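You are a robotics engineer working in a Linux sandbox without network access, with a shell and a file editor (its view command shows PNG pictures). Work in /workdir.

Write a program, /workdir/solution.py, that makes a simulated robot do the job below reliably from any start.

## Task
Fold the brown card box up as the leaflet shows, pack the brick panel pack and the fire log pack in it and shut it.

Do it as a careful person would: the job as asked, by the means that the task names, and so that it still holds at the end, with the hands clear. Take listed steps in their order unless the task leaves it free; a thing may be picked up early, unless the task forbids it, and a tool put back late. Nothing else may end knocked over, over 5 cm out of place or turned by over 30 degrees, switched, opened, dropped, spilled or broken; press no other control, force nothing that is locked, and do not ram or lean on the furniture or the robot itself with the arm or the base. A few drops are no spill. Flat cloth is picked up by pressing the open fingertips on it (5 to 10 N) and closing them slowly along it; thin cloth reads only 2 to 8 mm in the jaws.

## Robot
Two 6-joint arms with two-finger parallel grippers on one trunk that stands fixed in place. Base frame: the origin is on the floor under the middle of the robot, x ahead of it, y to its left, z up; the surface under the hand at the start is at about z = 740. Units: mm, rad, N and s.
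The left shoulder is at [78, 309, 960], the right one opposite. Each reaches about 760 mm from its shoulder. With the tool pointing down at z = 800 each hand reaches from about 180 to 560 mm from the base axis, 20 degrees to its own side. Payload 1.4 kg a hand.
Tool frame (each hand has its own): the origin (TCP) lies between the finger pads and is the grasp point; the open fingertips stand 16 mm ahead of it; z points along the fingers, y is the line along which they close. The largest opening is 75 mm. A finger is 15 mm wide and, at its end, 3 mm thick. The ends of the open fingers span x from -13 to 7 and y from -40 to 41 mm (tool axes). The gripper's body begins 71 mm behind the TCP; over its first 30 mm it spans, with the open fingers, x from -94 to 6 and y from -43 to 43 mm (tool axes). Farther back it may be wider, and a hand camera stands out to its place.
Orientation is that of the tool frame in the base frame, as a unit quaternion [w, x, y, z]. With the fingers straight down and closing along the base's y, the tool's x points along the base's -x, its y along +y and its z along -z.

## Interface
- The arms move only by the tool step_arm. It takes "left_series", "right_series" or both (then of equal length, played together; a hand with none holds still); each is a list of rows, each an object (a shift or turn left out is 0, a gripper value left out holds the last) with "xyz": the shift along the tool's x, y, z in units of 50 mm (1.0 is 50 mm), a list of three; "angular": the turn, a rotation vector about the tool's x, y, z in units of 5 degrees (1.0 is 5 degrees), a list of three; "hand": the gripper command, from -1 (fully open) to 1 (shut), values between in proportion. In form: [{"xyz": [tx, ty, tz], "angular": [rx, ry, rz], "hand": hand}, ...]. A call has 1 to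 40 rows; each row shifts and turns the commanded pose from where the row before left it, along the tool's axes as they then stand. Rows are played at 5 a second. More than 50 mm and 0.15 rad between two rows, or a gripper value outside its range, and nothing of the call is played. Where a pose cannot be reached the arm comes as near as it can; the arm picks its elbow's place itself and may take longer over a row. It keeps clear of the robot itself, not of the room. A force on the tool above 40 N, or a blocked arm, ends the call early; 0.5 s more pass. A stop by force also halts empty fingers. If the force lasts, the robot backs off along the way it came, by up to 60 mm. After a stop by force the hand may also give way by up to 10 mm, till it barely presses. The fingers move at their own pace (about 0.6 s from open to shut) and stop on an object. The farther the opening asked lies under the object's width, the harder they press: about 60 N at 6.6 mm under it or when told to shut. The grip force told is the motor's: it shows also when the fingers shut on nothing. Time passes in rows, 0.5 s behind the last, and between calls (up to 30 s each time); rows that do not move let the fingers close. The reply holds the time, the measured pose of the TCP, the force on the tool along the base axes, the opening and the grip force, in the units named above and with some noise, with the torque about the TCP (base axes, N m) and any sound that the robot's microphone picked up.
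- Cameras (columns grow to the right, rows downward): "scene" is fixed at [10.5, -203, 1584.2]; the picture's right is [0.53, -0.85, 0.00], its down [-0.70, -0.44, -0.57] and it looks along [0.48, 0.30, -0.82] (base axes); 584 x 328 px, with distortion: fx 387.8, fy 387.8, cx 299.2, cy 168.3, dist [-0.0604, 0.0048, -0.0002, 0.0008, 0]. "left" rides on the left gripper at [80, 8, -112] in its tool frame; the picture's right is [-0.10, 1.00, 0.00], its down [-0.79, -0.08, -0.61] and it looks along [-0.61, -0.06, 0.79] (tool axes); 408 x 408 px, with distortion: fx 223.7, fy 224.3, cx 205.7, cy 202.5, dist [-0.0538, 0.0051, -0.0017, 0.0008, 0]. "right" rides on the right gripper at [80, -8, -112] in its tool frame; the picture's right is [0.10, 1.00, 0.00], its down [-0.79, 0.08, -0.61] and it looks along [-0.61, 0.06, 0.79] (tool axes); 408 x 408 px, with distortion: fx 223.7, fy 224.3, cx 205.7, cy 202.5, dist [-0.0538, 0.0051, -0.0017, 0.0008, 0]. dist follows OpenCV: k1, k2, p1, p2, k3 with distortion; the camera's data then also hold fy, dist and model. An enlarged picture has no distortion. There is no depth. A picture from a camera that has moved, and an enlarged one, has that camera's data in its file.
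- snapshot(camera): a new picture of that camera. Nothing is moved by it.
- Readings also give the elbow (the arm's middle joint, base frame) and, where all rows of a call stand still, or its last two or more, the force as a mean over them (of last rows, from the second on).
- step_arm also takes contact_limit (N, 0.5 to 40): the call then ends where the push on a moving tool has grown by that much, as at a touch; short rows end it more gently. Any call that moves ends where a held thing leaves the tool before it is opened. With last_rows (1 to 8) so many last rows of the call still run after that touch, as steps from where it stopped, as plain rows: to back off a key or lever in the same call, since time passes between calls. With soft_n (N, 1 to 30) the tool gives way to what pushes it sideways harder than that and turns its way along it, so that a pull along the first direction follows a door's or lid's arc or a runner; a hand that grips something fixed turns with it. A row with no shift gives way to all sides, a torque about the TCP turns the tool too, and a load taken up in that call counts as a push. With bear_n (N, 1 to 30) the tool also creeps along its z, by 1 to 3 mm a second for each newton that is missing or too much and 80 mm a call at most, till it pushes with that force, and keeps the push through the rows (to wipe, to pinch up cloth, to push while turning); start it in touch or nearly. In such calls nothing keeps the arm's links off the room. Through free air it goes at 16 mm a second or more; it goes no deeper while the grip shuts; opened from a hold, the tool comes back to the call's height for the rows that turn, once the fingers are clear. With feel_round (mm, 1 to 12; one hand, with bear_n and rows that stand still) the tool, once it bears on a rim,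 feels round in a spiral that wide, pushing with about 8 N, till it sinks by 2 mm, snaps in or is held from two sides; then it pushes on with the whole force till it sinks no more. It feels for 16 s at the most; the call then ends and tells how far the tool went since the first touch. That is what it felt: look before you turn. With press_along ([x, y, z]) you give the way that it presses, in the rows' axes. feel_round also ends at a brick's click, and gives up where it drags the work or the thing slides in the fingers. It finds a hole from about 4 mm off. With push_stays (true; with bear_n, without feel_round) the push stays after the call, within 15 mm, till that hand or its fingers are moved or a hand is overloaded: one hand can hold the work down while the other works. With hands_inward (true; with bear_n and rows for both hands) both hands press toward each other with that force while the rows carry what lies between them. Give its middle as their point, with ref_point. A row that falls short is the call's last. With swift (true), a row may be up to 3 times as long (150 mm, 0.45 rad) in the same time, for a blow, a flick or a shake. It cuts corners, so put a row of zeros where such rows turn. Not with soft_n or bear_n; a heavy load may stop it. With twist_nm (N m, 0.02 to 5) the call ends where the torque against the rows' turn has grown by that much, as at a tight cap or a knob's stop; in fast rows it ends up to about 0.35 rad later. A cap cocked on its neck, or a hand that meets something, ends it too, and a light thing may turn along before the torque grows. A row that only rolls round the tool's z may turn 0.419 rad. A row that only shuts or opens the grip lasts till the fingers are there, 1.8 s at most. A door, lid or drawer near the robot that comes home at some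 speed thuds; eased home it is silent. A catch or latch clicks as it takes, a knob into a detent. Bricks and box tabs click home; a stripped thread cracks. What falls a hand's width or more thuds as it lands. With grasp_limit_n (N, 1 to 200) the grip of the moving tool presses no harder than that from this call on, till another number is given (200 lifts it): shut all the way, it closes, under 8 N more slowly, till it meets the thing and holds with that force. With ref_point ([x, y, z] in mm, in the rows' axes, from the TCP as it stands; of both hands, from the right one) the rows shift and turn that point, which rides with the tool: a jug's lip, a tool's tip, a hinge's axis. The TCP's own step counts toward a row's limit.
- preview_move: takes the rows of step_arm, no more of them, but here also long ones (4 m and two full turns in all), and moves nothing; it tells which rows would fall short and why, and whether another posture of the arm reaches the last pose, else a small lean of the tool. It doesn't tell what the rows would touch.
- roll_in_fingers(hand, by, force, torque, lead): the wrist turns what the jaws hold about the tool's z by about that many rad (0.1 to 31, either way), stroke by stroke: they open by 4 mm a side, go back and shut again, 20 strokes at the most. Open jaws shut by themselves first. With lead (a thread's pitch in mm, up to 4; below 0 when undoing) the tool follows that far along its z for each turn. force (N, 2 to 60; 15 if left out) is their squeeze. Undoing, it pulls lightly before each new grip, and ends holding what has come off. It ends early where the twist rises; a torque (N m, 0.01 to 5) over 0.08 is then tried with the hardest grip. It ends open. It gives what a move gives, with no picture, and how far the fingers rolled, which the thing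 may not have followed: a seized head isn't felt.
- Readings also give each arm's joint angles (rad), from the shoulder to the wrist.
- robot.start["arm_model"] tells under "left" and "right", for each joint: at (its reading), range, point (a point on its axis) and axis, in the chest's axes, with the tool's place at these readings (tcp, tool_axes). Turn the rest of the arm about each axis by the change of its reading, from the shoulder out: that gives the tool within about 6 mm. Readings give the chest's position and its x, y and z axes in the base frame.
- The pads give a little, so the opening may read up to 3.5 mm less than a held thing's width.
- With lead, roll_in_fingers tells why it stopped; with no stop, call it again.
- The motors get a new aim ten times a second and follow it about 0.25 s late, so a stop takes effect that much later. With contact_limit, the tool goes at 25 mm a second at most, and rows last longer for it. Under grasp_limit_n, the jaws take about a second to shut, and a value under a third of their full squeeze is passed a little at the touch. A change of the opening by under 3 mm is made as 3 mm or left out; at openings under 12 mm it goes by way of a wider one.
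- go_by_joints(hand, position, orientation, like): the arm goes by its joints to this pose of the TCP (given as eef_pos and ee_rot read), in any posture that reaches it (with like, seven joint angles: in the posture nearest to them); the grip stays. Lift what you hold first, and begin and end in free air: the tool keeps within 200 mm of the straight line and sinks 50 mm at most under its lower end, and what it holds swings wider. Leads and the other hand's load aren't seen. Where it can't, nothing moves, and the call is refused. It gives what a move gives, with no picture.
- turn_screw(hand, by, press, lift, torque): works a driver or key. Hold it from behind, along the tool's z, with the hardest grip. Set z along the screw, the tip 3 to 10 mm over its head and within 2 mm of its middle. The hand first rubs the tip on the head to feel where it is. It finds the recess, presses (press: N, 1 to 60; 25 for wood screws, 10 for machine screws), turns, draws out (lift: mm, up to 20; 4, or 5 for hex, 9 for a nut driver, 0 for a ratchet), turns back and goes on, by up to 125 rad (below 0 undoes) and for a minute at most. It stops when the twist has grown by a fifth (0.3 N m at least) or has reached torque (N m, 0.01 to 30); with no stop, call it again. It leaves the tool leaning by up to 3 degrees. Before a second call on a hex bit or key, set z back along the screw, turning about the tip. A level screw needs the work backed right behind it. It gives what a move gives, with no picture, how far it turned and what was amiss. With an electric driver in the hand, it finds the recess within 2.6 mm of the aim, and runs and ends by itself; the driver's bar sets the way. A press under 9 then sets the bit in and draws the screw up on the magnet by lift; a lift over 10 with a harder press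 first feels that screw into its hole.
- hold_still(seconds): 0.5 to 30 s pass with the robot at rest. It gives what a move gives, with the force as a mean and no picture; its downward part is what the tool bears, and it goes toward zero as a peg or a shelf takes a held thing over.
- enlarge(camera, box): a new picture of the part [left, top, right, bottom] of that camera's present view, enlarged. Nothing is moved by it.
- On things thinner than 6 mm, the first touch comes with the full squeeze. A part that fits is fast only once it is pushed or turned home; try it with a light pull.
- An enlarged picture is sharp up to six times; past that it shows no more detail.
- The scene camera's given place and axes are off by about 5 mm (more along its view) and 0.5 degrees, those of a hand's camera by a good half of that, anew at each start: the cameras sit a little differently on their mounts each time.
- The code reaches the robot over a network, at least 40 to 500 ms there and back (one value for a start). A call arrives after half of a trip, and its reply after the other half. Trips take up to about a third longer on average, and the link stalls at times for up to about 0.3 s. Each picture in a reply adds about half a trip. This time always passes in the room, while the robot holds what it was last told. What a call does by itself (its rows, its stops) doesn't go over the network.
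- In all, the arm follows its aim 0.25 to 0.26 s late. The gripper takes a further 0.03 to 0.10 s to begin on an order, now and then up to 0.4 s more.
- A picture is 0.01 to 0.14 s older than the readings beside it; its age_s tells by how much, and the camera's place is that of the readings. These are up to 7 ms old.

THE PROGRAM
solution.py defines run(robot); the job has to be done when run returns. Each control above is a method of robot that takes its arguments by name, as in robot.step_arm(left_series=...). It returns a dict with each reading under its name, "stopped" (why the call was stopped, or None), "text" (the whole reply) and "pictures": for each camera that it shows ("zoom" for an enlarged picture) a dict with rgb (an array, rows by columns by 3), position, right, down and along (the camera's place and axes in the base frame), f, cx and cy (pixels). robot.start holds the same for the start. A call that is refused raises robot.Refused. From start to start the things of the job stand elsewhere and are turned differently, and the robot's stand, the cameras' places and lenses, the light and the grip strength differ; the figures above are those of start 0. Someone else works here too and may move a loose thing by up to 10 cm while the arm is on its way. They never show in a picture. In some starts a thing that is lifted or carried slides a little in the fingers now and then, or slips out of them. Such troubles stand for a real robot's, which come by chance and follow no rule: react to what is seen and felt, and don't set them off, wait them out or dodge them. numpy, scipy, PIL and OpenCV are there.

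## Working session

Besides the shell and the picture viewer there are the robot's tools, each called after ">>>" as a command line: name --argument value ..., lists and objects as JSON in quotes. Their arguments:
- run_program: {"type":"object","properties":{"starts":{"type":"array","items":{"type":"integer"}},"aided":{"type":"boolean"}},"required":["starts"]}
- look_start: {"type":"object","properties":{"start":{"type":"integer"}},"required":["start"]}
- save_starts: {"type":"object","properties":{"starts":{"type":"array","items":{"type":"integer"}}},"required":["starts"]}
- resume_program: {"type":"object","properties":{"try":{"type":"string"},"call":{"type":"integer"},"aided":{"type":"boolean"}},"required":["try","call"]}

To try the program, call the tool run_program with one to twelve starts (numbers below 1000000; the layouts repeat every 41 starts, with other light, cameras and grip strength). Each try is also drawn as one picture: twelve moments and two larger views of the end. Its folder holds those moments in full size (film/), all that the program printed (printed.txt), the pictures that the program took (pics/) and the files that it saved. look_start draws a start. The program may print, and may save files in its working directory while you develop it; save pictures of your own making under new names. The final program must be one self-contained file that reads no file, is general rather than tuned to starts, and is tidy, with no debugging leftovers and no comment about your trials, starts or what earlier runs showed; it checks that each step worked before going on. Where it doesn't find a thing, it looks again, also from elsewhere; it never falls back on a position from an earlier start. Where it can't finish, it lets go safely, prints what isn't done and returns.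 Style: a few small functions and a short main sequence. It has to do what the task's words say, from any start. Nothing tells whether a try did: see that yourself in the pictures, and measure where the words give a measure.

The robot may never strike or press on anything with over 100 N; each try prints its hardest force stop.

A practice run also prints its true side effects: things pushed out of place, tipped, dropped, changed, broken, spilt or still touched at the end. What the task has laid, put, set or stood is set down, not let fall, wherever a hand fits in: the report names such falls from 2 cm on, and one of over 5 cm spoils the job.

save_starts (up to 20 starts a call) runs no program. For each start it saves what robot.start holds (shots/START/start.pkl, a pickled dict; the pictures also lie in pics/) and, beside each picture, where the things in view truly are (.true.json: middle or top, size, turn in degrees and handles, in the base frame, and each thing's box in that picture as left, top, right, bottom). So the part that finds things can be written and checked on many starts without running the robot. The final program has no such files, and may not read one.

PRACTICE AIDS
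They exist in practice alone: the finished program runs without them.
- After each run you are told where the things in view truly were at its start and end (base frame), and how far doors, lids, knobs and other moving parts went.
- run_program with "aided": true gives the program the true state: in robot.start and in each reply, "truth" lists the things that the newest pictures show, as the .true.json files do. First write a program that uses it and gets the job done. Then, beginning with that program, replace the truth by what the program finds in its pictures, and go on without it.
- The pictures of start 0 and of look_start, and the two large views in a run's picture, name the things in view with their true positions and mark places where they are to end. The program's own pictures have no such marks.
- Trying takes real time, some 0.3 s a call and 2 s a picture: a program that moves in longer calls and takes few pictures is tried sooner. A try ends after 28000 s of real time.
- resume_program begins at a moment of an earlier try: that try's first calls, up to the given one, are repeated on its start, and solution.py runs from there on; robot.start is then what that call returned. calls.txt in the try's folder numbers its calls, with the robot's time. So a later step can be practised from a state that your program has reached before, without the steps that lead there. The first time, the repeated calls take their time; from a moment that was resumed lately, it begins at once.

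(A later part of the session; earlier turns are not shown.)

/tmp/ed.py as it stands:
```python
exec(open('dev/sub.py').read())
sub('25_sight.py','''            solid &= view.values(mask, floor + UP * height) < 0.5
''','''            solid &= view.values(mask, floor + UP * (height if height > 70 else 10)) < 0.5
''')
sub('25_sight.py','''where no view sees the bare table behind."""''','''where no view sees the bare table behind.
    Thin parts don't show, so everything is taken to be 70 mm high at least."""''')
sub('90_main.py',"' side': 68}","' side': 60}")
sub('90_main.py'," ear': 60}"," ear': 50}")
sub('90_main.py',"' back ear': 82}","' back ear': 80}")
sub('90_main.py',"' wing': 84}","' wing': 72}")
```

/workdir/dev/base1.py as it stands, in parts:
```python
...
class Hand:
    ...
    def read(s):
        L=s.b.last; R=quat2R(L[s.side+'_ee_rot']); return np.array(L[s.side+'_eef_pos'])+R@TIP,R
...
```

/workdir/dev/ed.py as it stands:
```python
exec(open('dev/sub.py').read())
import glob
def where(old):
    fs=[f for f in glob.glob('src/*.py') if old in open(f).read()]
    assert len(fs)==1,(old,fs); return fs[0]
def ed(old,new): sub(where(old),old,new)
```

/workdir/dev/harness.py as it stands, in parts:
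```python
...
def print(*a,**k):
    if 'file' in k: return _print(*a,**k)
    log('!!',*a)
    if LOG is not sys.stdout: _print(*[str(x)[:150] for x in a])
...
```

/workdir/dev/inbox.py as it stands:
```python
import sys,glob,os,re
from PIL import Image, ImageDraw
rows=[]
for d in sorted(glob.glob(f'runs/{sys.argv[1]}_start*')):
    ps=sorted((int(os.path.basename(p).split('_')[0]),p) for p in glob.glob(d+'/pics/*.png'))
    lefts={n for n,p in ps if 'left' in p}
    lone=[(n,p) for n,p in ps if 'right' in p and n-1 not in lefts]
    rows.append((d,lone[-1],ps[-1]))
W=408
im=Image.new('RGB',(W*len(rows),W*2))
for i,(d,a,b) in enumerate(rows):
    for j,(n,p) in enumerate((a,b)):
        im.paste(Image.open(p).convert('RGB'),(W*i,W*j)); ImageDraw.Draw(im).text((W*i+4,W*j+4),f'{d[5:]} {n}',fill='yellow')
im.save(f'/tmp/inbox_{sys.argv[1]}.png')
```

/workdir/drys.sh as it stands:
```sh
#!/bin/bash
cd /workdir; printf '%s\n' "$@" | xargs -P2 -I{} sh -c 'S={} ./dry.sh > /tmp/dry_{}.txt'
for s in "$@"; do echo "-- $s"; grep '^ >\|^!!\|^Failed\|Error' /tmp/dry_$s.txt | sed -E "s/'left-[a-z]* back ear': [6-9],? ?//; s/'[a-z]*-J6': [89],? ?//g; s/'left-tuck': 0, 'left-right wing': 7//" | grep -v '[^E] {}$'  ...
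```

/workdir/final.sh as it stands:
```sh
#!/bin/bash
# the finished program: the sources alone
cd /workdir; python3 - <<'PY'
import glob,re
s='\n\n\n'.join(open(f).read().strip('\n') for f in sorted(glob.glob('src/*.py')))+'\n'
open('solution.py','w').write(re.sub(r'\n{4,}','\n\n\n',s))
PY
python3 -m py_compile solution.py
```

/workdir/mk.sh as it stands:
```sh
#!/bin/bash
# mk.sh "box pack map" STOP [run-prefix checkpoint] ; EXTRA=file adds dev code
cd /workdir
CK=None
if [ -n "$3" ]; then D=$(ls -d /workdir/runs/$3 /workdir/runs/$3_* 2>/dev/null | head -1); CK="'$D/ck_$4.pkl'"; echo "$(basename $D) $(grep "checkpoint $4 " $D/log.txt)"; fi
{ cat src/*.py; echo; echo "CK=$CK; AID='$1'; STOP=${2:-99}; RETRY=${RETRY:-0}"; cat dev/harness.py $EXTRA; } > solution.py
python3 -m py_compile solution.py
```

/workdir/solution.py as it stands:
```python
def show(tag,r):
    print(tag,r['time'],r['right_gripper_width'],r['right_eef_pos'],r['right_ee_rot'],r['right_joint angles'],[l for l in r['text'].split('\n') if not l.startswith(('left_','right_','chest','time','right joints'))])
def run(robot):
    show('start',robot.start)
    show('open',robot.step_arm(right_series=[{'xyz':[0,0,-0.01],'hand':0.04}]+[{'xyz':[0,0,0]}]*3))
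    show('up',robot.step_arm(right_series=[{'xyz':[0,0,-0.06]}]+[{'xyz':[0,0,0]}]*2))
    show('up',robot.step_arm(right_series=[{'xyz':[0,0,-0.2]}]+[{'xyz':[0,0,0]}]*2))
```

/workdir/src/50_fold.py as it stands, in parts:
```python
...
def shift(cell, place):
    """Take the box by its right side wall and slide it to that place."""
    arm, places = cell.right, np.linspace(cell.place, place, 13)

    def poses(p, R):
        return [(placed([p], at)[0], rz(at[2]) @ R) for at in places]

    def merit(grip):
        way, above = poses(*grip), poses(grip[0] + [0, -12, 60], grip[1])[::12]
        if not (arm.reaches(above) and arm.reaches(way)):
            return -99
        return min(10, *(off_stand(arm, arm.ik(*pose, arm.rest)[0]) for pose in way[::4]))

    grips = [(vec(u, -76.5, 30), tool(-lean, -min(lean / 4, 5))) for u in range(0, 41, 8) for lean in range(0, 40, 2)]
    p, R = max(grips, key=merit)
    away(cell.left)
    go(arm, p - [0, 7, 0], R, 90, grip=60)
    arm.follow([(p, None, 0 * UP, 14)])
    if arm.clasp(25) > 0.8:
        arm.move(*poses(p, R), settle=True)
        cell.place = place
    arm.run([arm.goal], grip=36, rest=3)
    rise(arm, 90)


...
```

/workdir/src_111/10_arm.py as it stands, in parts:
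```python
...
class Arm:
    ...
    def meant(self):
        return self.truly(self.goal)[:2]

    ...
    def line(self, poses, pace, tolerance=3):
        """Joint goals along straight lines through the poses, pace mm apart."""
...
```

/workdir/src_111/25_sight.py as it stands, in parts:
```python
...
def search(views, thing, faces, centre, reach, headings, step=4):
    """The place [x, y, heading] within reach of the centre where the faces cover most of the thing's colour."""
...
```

>>> resume_program --try "113_start25" --call 487 --aided true

```text
start 25: the program ran to its end; ended at 868 s after 3 calls; force stops 0; side effects: none; picture: runs/116_start25/film.png
truly, at the start (base frame, mm): brown card box middle [409.0, 211.0, 741.0], turned -96.0 degrees; brick panel pack middle [402.0, -32.0, 748.0], turned -173.0 degrees; brown card box inside top [410.0, 211.0, 743.0], turned -96.0 degrees; fire log pack middle [577.0, -41.0, 748.0], turned 72.0 degrees; brass tie rod middle [455.0, -159.0, 836.0], turned 90.0 degrees; brown card box front wall middle [319.0, 221.0, 741.0], turned to -0.0 degrees (shut 90.0, open 0.0); brown card box wall top middle [291.0, 224.0, 741.0], turned to -0.0 degrees (shut 90.0, open 0.0); brown card box inner wall middle [262.0, 227.0, 741.0], turned to -0.0 degrees (shut 90.0, open 0.0); brown card box left front ear middle [330.0, 322.0, 741.0], turned to -0.0 degrees (shut 90.0, open 0.0); brown card box right front ear middle [308.0, 120.0, 741.0], turned to -0.0 degrees (shut 90.0, open 0.0); brown card box left side middle [420.0, 313.0, 741.0], turned to -0.0 degrees (shut 90.0, open 0.0); brown card box right side middle [397.0, 110.0, 741.0], turned to -0.0 degrees (shut 90.0, open 0.0);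 brown card box back wall middle [498.0, 202.0, 741.0], turned to -0.0 degrees (shut 90.0, open 0.0); stair tread middle [432.0, -270.0, 773.0], turned 96.0 degrees; brown card box left back ear middle [508.0, 303.0, 741.0], turned to 0.0 degrees (shut 90.0, open 0.0); stair tread middle [553.0, -157.0, 773.0], turned 84.0 degrees
truly, at the end (base frame, mm): brown card box middle [340.0, 25.0, 742.0], turned 1.0 degrees; brick panel pack middle [315.0, -386.0, 748.0], turned 130.0 degrees; brown card box inside top [340.0, 26.0, 743.0], turned 1.0 degrees; fire log pack middle [314.0, -278.0, 748.0], turned 49.0 degrees; brown card box right side middle [419.0, 26.0, 767.0], turned to 84.8 degrees (shut 90.0, open 0.0); brown card box right front ear middle [391.0, -36.0, 770.0], turned to 89.2 degrees (shut 90.0, open 0.0); brown card box right back ear middle [390.0, 87.0, 769.0], turned to 88.5 degrees (shut 90.0, open 0.0); brown card box front wall middle [341.0, -65.0, 742.0], turned to 0.1 degrees (shut 90.0, open 0.0); brown card box back wall middle [339.0, 114.0, 741.0], turned to -0.0 degrees (shut 90.0, open 0.0); brown card box left front ear middle [292.0, -37.0, 769.0], turned to 88.6 degrees (shut 90.0, open 0.0); brown card box left back ear middle [289.0, 90.0, 769.0], turned to 79.7 degrees (shut 90.0, open 0.0); brown card box wall top middle [342.0, -94.0, 742.0], turned to 0.5 degrees (shut 90.0, open 0.0); brown card box left side middle [262.0, 24.0, 767.0], turned to 85.9 degrees (shut 90.0, open 0.0); brown card box inner wall middle [342.0, -123.0, 742.0], turned to -0.0 degrees (shut 90.0, open 0.0); brown card box right lid wing middle [429.0, 203.0, 742.0], turned to 0.1 degrees (shut 90.0, open 0.0); brown card box lid middle [338.0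, 199.0, 742.0], turned to 0.0 degrees (shut 90.0, open 0.0)
truly, parts that move: brown card box front wall turns from 90 (shut) to 0 (open) degrees: -0 at the start, -0.1 to 1 on the way, 0.1 at the end; brown card box wall top turns from 90 (shut) to 0 (open) degrees: -0 at the start, -0 to 0.5 on the way, 0.5 at the end; brown card box inner wall turns from 90 (shut) to 0 (open) degrees: -0 at the start, -0 to -0 on the way, -0 at the end; brown card box left front ear turns from 90 (shut) to 0 (open) degrees: -0 at the start, -23.4 to 149.7 on the way, 88.6 at the end; brown card box right front ear turns from 90 (shut) to 0 (open) degrees: -0 at the start, -16.1 to 150.6 on the way, 89.2 at the end; brown card box left side turns from 90 (shut) to 0 (open) degrees: -0 at the start, -0 to 144.7 on the way, 85.9 at the end; brown card box right side turns from 90 (shut) to 0 (open) degrees: -0 at the start, -0 to 142.1 on the way, 84.8 at the end; brown card box back wall turns from 90 (shut) to 0 (open) degrees: -0 at the start, -1.5 to 1.2 on the way, -0 at the end
start 863.6 2.5 [410.0, 51.2, 791.7] [-0.055, 0.712, -0.7, 0.007] [0.853, 1.087, 0.0, 0.92, 1.026, 1.592, -0.737] []
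open 865.6 36.4 [405.3, 47.2, 784.2] [-0.043, 0.713, -0.7, 0.008] [0.855, 1.096, 0.0, 0.934, 1.028, 1.592, -0.737] []
up 866.8 36.4 [404.6, 46.3, 784.5] [-0.04, 0.713, -0.7, 0.008] [0.855, 1.096, 0.0, 0.934, 1.033, 1.592, -0.737] []
up 867.9 36.4 [401.5, 42.5, 785.5] [-0.03, 0.714, -0.7, 0.009] [0.855, 1.096, 0.0, 0.932, 1.054, 1.592, -0.737] []
```

```bash
cd /workdir && python3 - <<'E'
exec(open('dev/ed.py').read())
ed("""    arm.run([arm.goal], grip=36, rest=3)
""","""    arm.run(arm.line([(arm.meant()[0] + 2 * UP, None)], 4), grip=36, rest=4)
""")
E
RETRY=99 ./mk.sh "box pack map" 99; QUICK=1 ./drys.sh 0 35 | tail -6
./final.sh; awk 'length>120' solution.py; python3 -m pyflakes solution.py 2>&1 | head; python3 - <<'E'
import ast,re
s=open('/workdir/solution.py').read(); t=ast.parse(s)
for n in ast.walk(t):
    if isinstance(n,(ast.FunctionDef,ast.ClassDef)) and len(re.findall(r'\b'+n.name+r'\b',s))<2: print('unused',n.name)
    if isinstance(n,ast.FunctionDef):
        st={x.id for x in ast.walk(n) if isinstance(x,ast.Name) and isinstance(x.ctx,ast.Store)}|{a.arg for a in n.args.args}; ld={x.id for x in ast.walk(n) if isinstance(x,ast.Name) and isinstance(x.ctx,ast.Load)}
        if st-ld-{'_','self'}: print(n.name,st-ld-{'_'})
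print([l for l in s.split('\n') if re.search(r'open\(|truth|import ',l)])
E
rm -rf src_111; cp -r src src_117; cp solution.py /tmp/solution_117.py; md5sum solution.py
```

```text
-- 0
 > DONE {}
-- 35
!! The table ends on the right, so the job is done mirrored: left and right are changed over from here on.
 > DONE {}
python3.13: No module named pyflakes
fold_side {'cell'}
fold_wing {'cell'}
['import re', 'import cv2', 'import numpy as np', 'from scipy.optimize import least_squares', 'from scipy.spatial import cKDTree', 'from scipy.spatial.distance import cdist', 'from scipy.spatial.transform import Rotation as Rot']
cb91f20218ef6862c5840b24dfb8526d  solution.py
```

>>> run_program --starts '[36,37,38,39,40]'

```text
start 36: the program ran to its end; ended at 1639 s after 913 calls; force stops 0; side effects: none; picture: runs/117_start36/film.png
truly, at the start (base frame, mm): brown card box middle [427.0, 141.0, 741.0], turned -83.0 degrees; brick panel pack middle [634.0, -119.0, 748.0], turned 148.0 degrees; brown card box inside top [428.0, 141.0, 743.0], turned -83.0 degrees; fire log pack middle [539.0, -122.0, 748.0], turned -85.0 degrees; brass tie rod middle [555.0, -259.0, 836.0], turned 90.0 degrees; brown card box wall top middle [309.0, 127.0, 741.0], turned to -0.0 degrees (shut 90.0, open 0.0); brown card box inner wall middle [281.0, 123.0, 741.0], turned to -0.0 degrees (shut 90.0, open 0.0); brown card box front wall middle [338.0, 130.0, 741.0], turned to -0.0 degrees (shut 90.0, open 0.0); brown card box left front ear middle [325.0, 231.0, 741.0], turned to -0.0 degrees (shut 90.0, open 0.0); brown card box right front ear middle [350.0, 29.0, 741.0], turned to -0.0 degrees (shut 90.0, open 0.0); brown card box left side middle [415.0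, 242.0, 741.0], turned to -0.0 degrees (shut 90.0, open 0.0); brown card box right side middle [439.0, 39.0, 741.0], turned to -0.0 degrees (shut 90.0, open 0.0); brown card box back wall middle [516.0, 151.0, 741.0], turned to -0.0 degrees (shut 90.0, open 0.0); brown card box left back ear middle [503.0, 253.0, 741.0], turned to 0.0 degrees (shut 90.0, open 0.0); brown card box right back ear middle [528.0, 50.0, 741.0], turned to 0.0 degrees (shut 90.0, open 0.0); stair tread middle [532.0, -370.0, 773.0], turned 96.0 degrees
truly, at the end (base frame, mm): brown card box wall top middle [378.0, -29.0, 792.0], turned to 91.1 degrees (shut 90.0, open 0.0); brown card box front wall middle [378.0, -32.0, 767.0], turned to 89.4 degrees (shut 90.0, open 0.0); brown card box inner wall middle [378.0, -25.0, 767.0], turned to 88.1 degrees (shut 90.0, open 0.0); brown card box lid flap middle [378.0, -20.0, 765.0], turned to 84.8 degrees (shut 90.0, open 0.0); brown card box lid middle [378.0, 39.0, 789.0], turned to 94.9 degrees (shut 90.0, open 0.0); brown card box left lid wing middle [307.0, 37.0, 771.0], turned to 93.2 degrees (shut 90.0, open 0.0); brown card box left side middle [301.0, 33.0, 767.0], turned to 89.7 degrees (shut 90.0, open 0.0); brown card box back wall middle [378.0, 97.0, 767.0], turned to 88.0 degrees (shut 90.0, open 0.0); brass tie rod middle [555.0, -259.0, 836.0], turned 90.0 degrees; brown card box right side middle [454.0, 32.0, 767.0], turned to 89.7 degrees (shut 90.0, open 0.0)
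truly, parts that move: brown card box wall top turns from 90 (shut) to 0 (open) degrees: -0 at the start, -0 to 98.6 on the way, 91.1 at the end; brown card box inner wall turns from 90 (shut) to 0 (open) degrees: -0 at the start, -0 to 100.8 on the way, 88.1 at the end; brown card box front wall turns from 90 (shut) to 0 (open) degrees: -0 at the start, -0.1 to 90.7 on the way, 89.4 at the end; brown card box left front ear turns from 90 (shut) to 0 (open) degrees: -0 at the start, -22.5 to 149.7 on the way, 89.6 at the end; brown card box right front ear turns from 90 (shut) to 0 (open) degrees: -0 at the start, -21.3 to 150.4 on the way, 89.6 at the end; brown card box left side turns from 90 (shut) to 0 (open) degrees: -0 at the start, -0 to 144.3 on the way, 89.7 at the end; brown card box right side turns from 90 (shut) to 0 (open) degrees: -0 at the start, -0 to 143.9 on the way, 89.7 at the end; brown card box back wall turns from 90 (shut) to 0 (open) degrees: -0 at the start, -3.1 to 90.7 on the way, 88 at the end
The box is folded, packed and shut.

start 37: the program ran to its end; ended at 1740 s after 964 calls; force stops 0; side effects: none; picture: runs/117_start37/film.png
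truly, at the start (base frame, mm): brown card box middle [441.0, 151.0, 741.0], turned -118.0 degrees; brick panel pack middle [666.0, -110.0, 748.0], turned -73.0 degrees; brown card box inside top [443.0, 150.0, 743.0], turned -118.0 degrees; fire log pack middle [394.0, -65.0, 748.0], turned -92.0 degrees; brown card box front wall middle [362.0, 194.0, 741.0], turned to -0.0 degrees (shut 90.0, open 0.0); brown card box wall top middle [337.0, 207.0, 741.0], turned to -0.0 degrees (shut 90.0, open 0.0); brown card box inner wall middle [312.0, 221.0, 741.0], turned to -0.0 degrees (shut 90.0, open 0.0); brown card box right front ear middle [314.0, 104.0, 741.0], turned to -0.0 degrees (shut 90.0, open 0.0); brown card box left front ear middle [411.0, 283.0, 741.0], turned to -0.0 degrees (shut 90.0, open 0.0); brown card box right side middle [393.0, 61.0, 741.0], turned to -0.0 degrees (shut 90.0, open 0.0); brown card box left side middle [490.0, 241.0, 741.0], turned to -0.0 degrees (shut 90.0, open 0.0); brown card box back wall middle [520.0, 108.0, 741.0], turned to -0.0 degrees (shut 90.0, open 0.0); brown card box right back ear middle [471.0, 19.0, 741.0], turned to 0.0 degrees (shut 90.0, open 0.0); brown card box left back ear middle [568.0, 198.0, 741.0], turned to 0.0 degrees (shut 90.0, open 0.0); stair tread middle [534.0, -642.0, 773.0], turned -94.0 degrees; brown card box lid middle [595.0, 68.0, 741.0], turned to -0.0 degrees (shut 90.0, open 0.0)
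truly, at the end (base frame, mm): brown card box wall top middle [379.0, -29.0, 792.0], turned to 93.1 degrees (shut 90.0, open 0.0); brown card box front wall middle [380.0, -32.0, 767.0], turned to 89.5 degrees (shut 90.0, open 0.0); brown card box inner wall middle [379.0, -25.0, 767.0], turned to 86.0 degrees (shut 90.0, open 0.0); brown card box lid flap middle [379.0, -21.0, 766.0], turned to 84.7 degrees (shut 90.0, open 0.0); brown card box lid middle [378.0, 39.0, 790.0], turned to 95.0 degrees (shut 90.0, open 0.0); brass tie rod middle [555.0, -208.0, 836.0], turned 90.0 degrees; brown card box left lid wing middle [307.0, 35.0, 771.0], turned to 93.9 degrees (shut 90.0, open 0.0); brown card box left side middle [302.0, 30.0, 767.0], turned to 89.7 degrees (shut 90.0, open 0.0); brown card box back wall middle [377.0, 97.0, 767.0], turned to 87.7 degrees (shut 90.0, open 0.0); brown card box right side middle [455.0, 34.0, 767.0], turned to 90.2 degrees (shut 90.0, open 0.0); stair tread middle [533.0, -320.0, 773.0], turned 96.0 degrees
truly, parts that move: brown card box front wall turns from 90 (shut) to 0 (open) degrees: -0 at the start, -0 to 90.7 on the way, 89.5 at the end; brown card box wall top turns from 90 (shut) to 0 (open) degrees: -0 at the start, -0 to 98.7 on the way, 93.1 at the end; brown card box inner wall turns from 90 (shut) to 0 (open) degrees: -0 at the start, -0.2 to 108 on the way, 86 at the end; brown card box right front ear turns from 90 (shut) to 0 (open) degrees: -0 at the start, -19.6 to 149.6 on the way, 89.6 at the end; brown card box left front ear turns from 90 (shut) to 0 (open) degrees: -0 at the start, -27.9 to 149.6 on the way, 89.6 at the end; brown card box right side turns from 90 (shut) to 0 (open) degrees: -0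 at the start, -0 to 143.2 on the way, 90.2 at the end; brown card box left side turns from 90 (shut) to 0 (open) degrees: -0 at the start, -0 to 146.4 on the way, 89.7 at the end; brown card box back wall turns from 90 (shut) to 0 (open) degrees: -0 at the start, -1.4 to 90.7 on the way, 87.7 at the end
the finger slipped off the right wing
The box is folded, packed and shut.

start 38: the program ran to its end; ended at 1859 s after 992 calls; force stops 0; side effects: none; picture: runs/117_start38/film.png
truly, at the start (base frame, mm): brown card box middle [419.0, 114.0, 741.0], turned -80.0 degrees; brick panel pack middle [348.0, -158.0, 748.0], turned 66.0 degrees; brown card box inside top [421.0, 114.0, 743.0], turned -80.0 degrees; fire log pack middle [625.0, -54.0, 748.0], turned -76.0 degrees; brass tie rod middle [455.0, -209.0, 836.0], turned 90.0 degrees; brown card box right front ear middle [348.0, -2.0, 741.0], turned to -0.0 degrees (shut 90.0, open 0.0); stair tread middle [432.0, -320.0, 773.0], turned 96.0 degrees; brown card box right side middle [437.0, 13.0, 741.0], turned to -0.0 degrees (shut 90.0, open 0.0); stair tread middle [553.0, -207.0, 773.0], turned 84.0 degrees; stair tread middle [496.0, -318.0, 773.0], turned 95.0 degrees; brown card box right back ear middle [524.0, 28.0, 741.0], turned to 0.0 degrees (shut 90.0, open 0.0); brown card box wall top middle [302.0, 93.0, 741.0], turned to -0.0 degrees (shut 90.0, open 0.0); brown card box front wall middle [331.0, 98.0, 741.0], turned to -0.0 degrees (shut 90.0, open 0.0); brown card box inner wall middle [274.0, 88.0, 741.0], turned to -0.0 degrees (shut 90.0, open 0.0); stair tread middle [561.0, -321.0, 773.0], turned 90.0 degrees; stair tread middle [624.0, -318.0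, 773.0], turned 89.0 degrees
truly, at the end (base frame, mm): brown card box middle [350.0, 31.0, 741.0], turned 0.0 degrees; brass tie rod middle [455.0, -209.0, 836.0], turned 90.0 degrees; brown card box wall top middle [349.0, -30.0, 792.0], turned to 90.8 degrees (shut 90.0, open 0.0); brown card box front wall middle [349.0, -34.0, 767.0], turned to 89.4 degrees (shut 90.0, open 0.0); brown card box inner wall middle [349.0, -27.0, 767.0], turned to 88.4 degrees (shut 90.0, open 0.0); brown card box lid flap middle [349.0, -22.0, 766.0], turned to 84.8 degrees (shut 90.0, open 0.0); brown card box lid middle [350.0, 38.0, 790.0], turned to 94.9 degrees (shut 90.0, open 0.0); brown card box left lid wing middle [280.0, 36.0, 771.0], turned to 97.7 degrees (shut 90.0, open 0.0); brown card box left side middle [273.0, 31.0, 767.0], turned to 89.7 degrees (shut 90.0, open 0.0); brown card box back wall middle [350.0, 96.0, 767.0], turned to 87.7 degrees (shut 90.0, open 0.0); brown card box right side middle [426.0, 30.0, 767.0], turned to 89.7 degrees (shut 90.0, open 0.0); stair tread middle [432.0, -320.0, 773.0], turned 96.0 degrees; stair tread middle [553.0, -207.0, 773.0], turned 84.0 degrees; stair tread middle [496.0, -318.0, 773.0], turned 95.0 degrees; stair tread middle [561.0, -321.0, 773.0], turned 90.0 degrees
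truly, parts that move: brown card box right front ear turns from 90 (shut) to 0 (open) degrees: -0 at the start, -21.7 to 150.6 on the way, 89.6 at the end; brown card box right side turns from 90 (shut) to 0 (open) degrees: -0 at the start, -0 to 144 on the way, 89.7 at the end; brown card box right back ear turns from 90 (shut) to 0 (open) degrees: 0 at the start, -21.7 to 157 on the way, 89.6 at the end; brown card box wall top turns from 90 (shut) to 0 (open) degrees: -0 at the start, -0 to 98.3 on the way, 90.8 at the end; brown card box front wall turns from 90 (shut) to 0 (open) degrees: -0 at the start, -0.1 to 90.7 on the way, 89.4 at the end; brown card box inner wall turns from 90 (shut) to 0 (open) degrees: -0 at the start, -0 to 106.5 on the way, 88.4 at the end; brown card box left side turns from 90 (shut) to 0 (open) degrees: -0 at the start, -0 to 146.6 on the way, 89.7 at the end; brown card box left front ear turns from 90 (shut) to 0 (open) degrees: -0 at the start, -27.9 to 150.1 on the way, 89.6 at the end
The box is folded, packed and shut.

start 39: the program ran to its end; ended at 1757 s after 994 calls; force stops 0; side effects: none; picture: runs/117_start39/film.png
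truly, at the start (base frame, mm): brown card box middle [390.0, 135.0, 741.0], turned -84.0 degrees; brick panel pack middle [517.0, -63.0, 748.0], turned -178.0 degrees; brown card box inside top [392.0, 135.0, 743.0], turned -84.0 degrees; fire log pack middle [647.0, -109.0, 748.0], turned -98.0 degrees; brown card box front wall middle [301.0, 126.0, 741.0], turned to -0.0 degrees (shut 90.0, open 0.0); brown card box wall top middle [272.0, 124.0, 741.0], turned to -0.0 degrees (shut 90.0, open 0.0); brown card box left front ear middle [290.0, 228.0, 741.0], turned to -0.0 degrees (shut 90.0, open 0.0); brown card box inner wall middle [244.0, 121.0, 741.0], turned to -0.0 degrees (shut 90.0, open 0.0); stair tread middle [484.0, -642.0, 773.0], turned -94.0 degrees; brown card box left side middle [380.0, 237.0, 741.0], turned to -0.0 degrees (shut 90.0, open 0.0); stair tread middle [483.0, -320.0, 773.0], turned 96.0 degrees; brown card box right front ear middle [310.0, 25.0, 741.0], turned to -0.0 degrees (shut 90.0, open 0.0); stair tread middle [550.0, -638.0, 773.0], turned -85.0 degrees; stair floor board middle [575.0, -480.0, 771.0], turned -90.0 degrees; brown card box right side middle [400.0, 33.0, 741.0], turned to -0.0 degrees (shut 90.0, open 0.0); brown card box back wall middle [479.0, 144.0, 741.0], turned to -0.0 degrees (shut 90.0, open 0.0)
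truly, at the end (base frame, mm): brown card box wall top middle [365.0, -31.0, 793.0], turned to 89.6 degrees (shut 90.0, open 0.0); brass tie rod middle [505.0, -208.0, 836.0], turned 90.0 degrees; brown card box front wall middle [365.0, -35.0, 767.0], turned to 89.4 degrees (shut 90.0, open 0.0); brown card box inner wall middle [365.0, -27.0, 767.0], turned to 89.6 degrees (shut 90.0, open 0.0); brown card box lid flap middle [365.0, -23.0, 767.0], turned to 85.2 degrees (shut 90.0, open 0.0); brown card box lid middle [365.0, 37.0, 790.0], turned to 94.6 degrees (shut 90.0, open 0.0); brown card box left lid wing middle [295.0, 34.0, 771.0], turned to 95.4 degrees (shut 90.0, open 0.0); brown card box left side middle [288.0, 30.0, 767.0], turned to 89.8 degrees (shut 90.0, open 0.0); brown card box back wall middle [365.0, 95.0, 767.0], turned to 87.8 degrees (shut 90.0, open 0.0); brown card box right side middle [442.0, 30.0, 767.0], turned to 89.8 degrees (shut 90.0, open 0.0); stair tread middle [483.0, -320.0, 773.0], turned 96.0 degrees; stair tread middle [603.0, -207.0, 773.0], turned 84.0 degrees; stair tread middle [546.0, -318.0, 773.0], turned 95.0 degrees
truly, parts that move: brown card box front wall turns from 90 (shut) to 0 (open) degrees: -0 at the start, -0 to 90.7 on the way, 89.4 at the end; brown card box wall top turns from 90 (shut) to 0 (open) degrees: -0 at the start, -0 to 98.4 on the way, 89.6 at the end; brown card box left front ear turns from 90 (shut) to 0 (open) degrees: -0 at the start, -25.7 to 149.9 on the way, 89.6 at the end; brown card box inner wall turns from 90 (shut) to 0 (open) degrees: -0 at the start, -0 to 107 on the way, 89.6 at the end; brown card box left side turns from 90 (shut) to 0 (open) degrees: -0 at the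 start, -0 to 145.5 on the way, 89.8 at the end; brown card box right front ear turns from 90 (shut) to 0 (open) degrees: -0 at the start, -19.8 to 150.3 on the way, 89.6 at the end; brown card box right side turns from 90 (shut) to 0 (open) degrees: -0 at the start, -0 to 143.3 on the way, 89.8 at the end; brown card box back wall turns from 90 (shut) to 0 (open) degrees: -0 at the start, -1.3 to 90.7 on the way, 87.8 at the end
The box is folded, packed and shut.

start 40: the program ran to its end; ended at 1783 s after 951 calls; force stops 0; side effects: none; picture: runs/117_start40/film.png
truly, at the start (base frame, mm): brown card box middle [441.0, 164.0, 741.0], turned -75.0 degrees; brick panel pack middle [430.0, -138.0, 748.0], turned 0.0 degrees; brown card box inside top [442.0, 164.0, 743.0], turned -75.0 degrees; fire log pack middle [627.0, 1.0, 748.0], turned -70.0 degrees; brown card box left front ear middle [328.0, 239.0, 741.0], turned to -0.0 degrees (shut 90.0, open 0.0); brown card box front wall middle [354.0, 141.0, 741.0], turned to -0.0 degrees (shut 90.0, open 0.0); brown card box wall top middle [326.0, 134.0, 741.0], turned to -0.0 degrees (shut 90.0, open 0.0); brown card box inner wall middle [298.0, 126.0, 741.0], turned to -0.0 degrees (shut 90.0, open 0.0); brown card box left side middle [415.0, 262.0, 741.0], turned to -0.0 degrees (shut 90.0, open 0.0); brown card box right front ear middle [379.0, 42.0, 741.0], turned to -0.0 degrees (shut 90.0, open 0.0); brass tie rod middle [555.0, -208.0, 836.0], turned 90.0 degrees; brown card box right side middle [466.0, 65.0, 741.0], turned to -0.0 degrees (shut 90.0, open 0.0); brown card box left back ear middle [501.0, 285.0, 741.0], turned to 0.0 degrees (shut 90.0, open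 0.0); brown card box back wall middle [527.0, 186.0, 741.0], turned to -0.0 degrees (shut 90.0, open 0.0); brown card box right back ear middle [553.0, 88.0, 741.0], turned to 0.0 degrees (shut 90.0, open 0.0); brown card box left lid wing middle [589.0, 296.0, 741.0], turned to 0.0 degrees (shut 90.0, open 0.0)
truly, at the end (base frame, mm): brown card box wall top middle [359.0, -30.0, 793.0], turned to 90.5 degrees (shut 90.0, open 0.0); brown card box front wall middle [359.0, -34.0, 767.0], turned to 89.4 degrees (shut 90.0, open 0.0); brown card box inner wall middle [359.0, -26.0, 767.0], turned to 88.7 degrees (shut 90.0, open 0.0); brown card box lid flap middle [359.0, -22.0, 766.0], turned to 84.8 degrees (shut 90.0, open 0.0); brown card box lid middle [358.0, 38.0, 790.0], turned to 94.9 degrees (shut 90.0, open 0.0); brown card box left lid wing middle [287.0, 35.0, 771.0], turned to 94.1 degrees (shut 90.0, open 0.0); brown card box left side middle [281.0, 30.0, 767.0], turned to 89.7 degrees (shut 90.0, open 0.0); brown card box back wall middle [357.0, 96.0, 767.0], turned to 87.7 degrees (shut 90.0, open 0.0); brass tie rod middle [555.0, -208.0, 836.0], turned 90.0 degrees; brown card box right side middle [435.0, 32.0, 767.0], turned to 89.7 degrees (shut 90.0, open 0.0); stair tread middle [533.0, -320.0, 773.0], turned 96.0 degrees
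truly, parts that move: brown card box left front ear turns from 90 (shut) to 0 (open) degrees: -0 at the start, -29.5 to 150.3 on the way, 89.6 at the end; brown card box front wall turns from 90 (shut) to 0 (open) degrees: -0 at the start, -0.1 to 90.6 on the way, 89.4 at the end; brown card box wall top turns from 90 (shut) to 0 (open) degrees: -0 at the start, -0 to 98.5 on the way, 90.5 at the end; brown card box inner wall turns from 90 (shut) to 0 (open) degrees: -0 at the start, -0.1 to 107 on the way, 88.7 at the end; brown card box left side turns from 90 (shut) to 0 (open) degrees: -0 at the start, -0 to 147.2 on the way, 89.7 at the end; brown card box right front ear turns from 90 (shut) to 0 (open) degrees: -0 at the start, -26 to 149.8 on the way, 89.6 at the end; brown card box right side turns from 90 (shut) to 0 (open) degrees: -0 at the start, -0 to 145.6 on the way, 89.7 at the end; brown card box left back ear turns from 90 (shut) to 0 (open) degrees: 0 at the start, -29.5 to 155.9 on the way, 90 at the end
The box is folded, packed and shut.
```

```bash
cd /workdir && md5sum solution.py && python3 dev/inbox.py 117
```

```text
cb91f20218ef6862c5840b24dfb8526d  solution.py
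```

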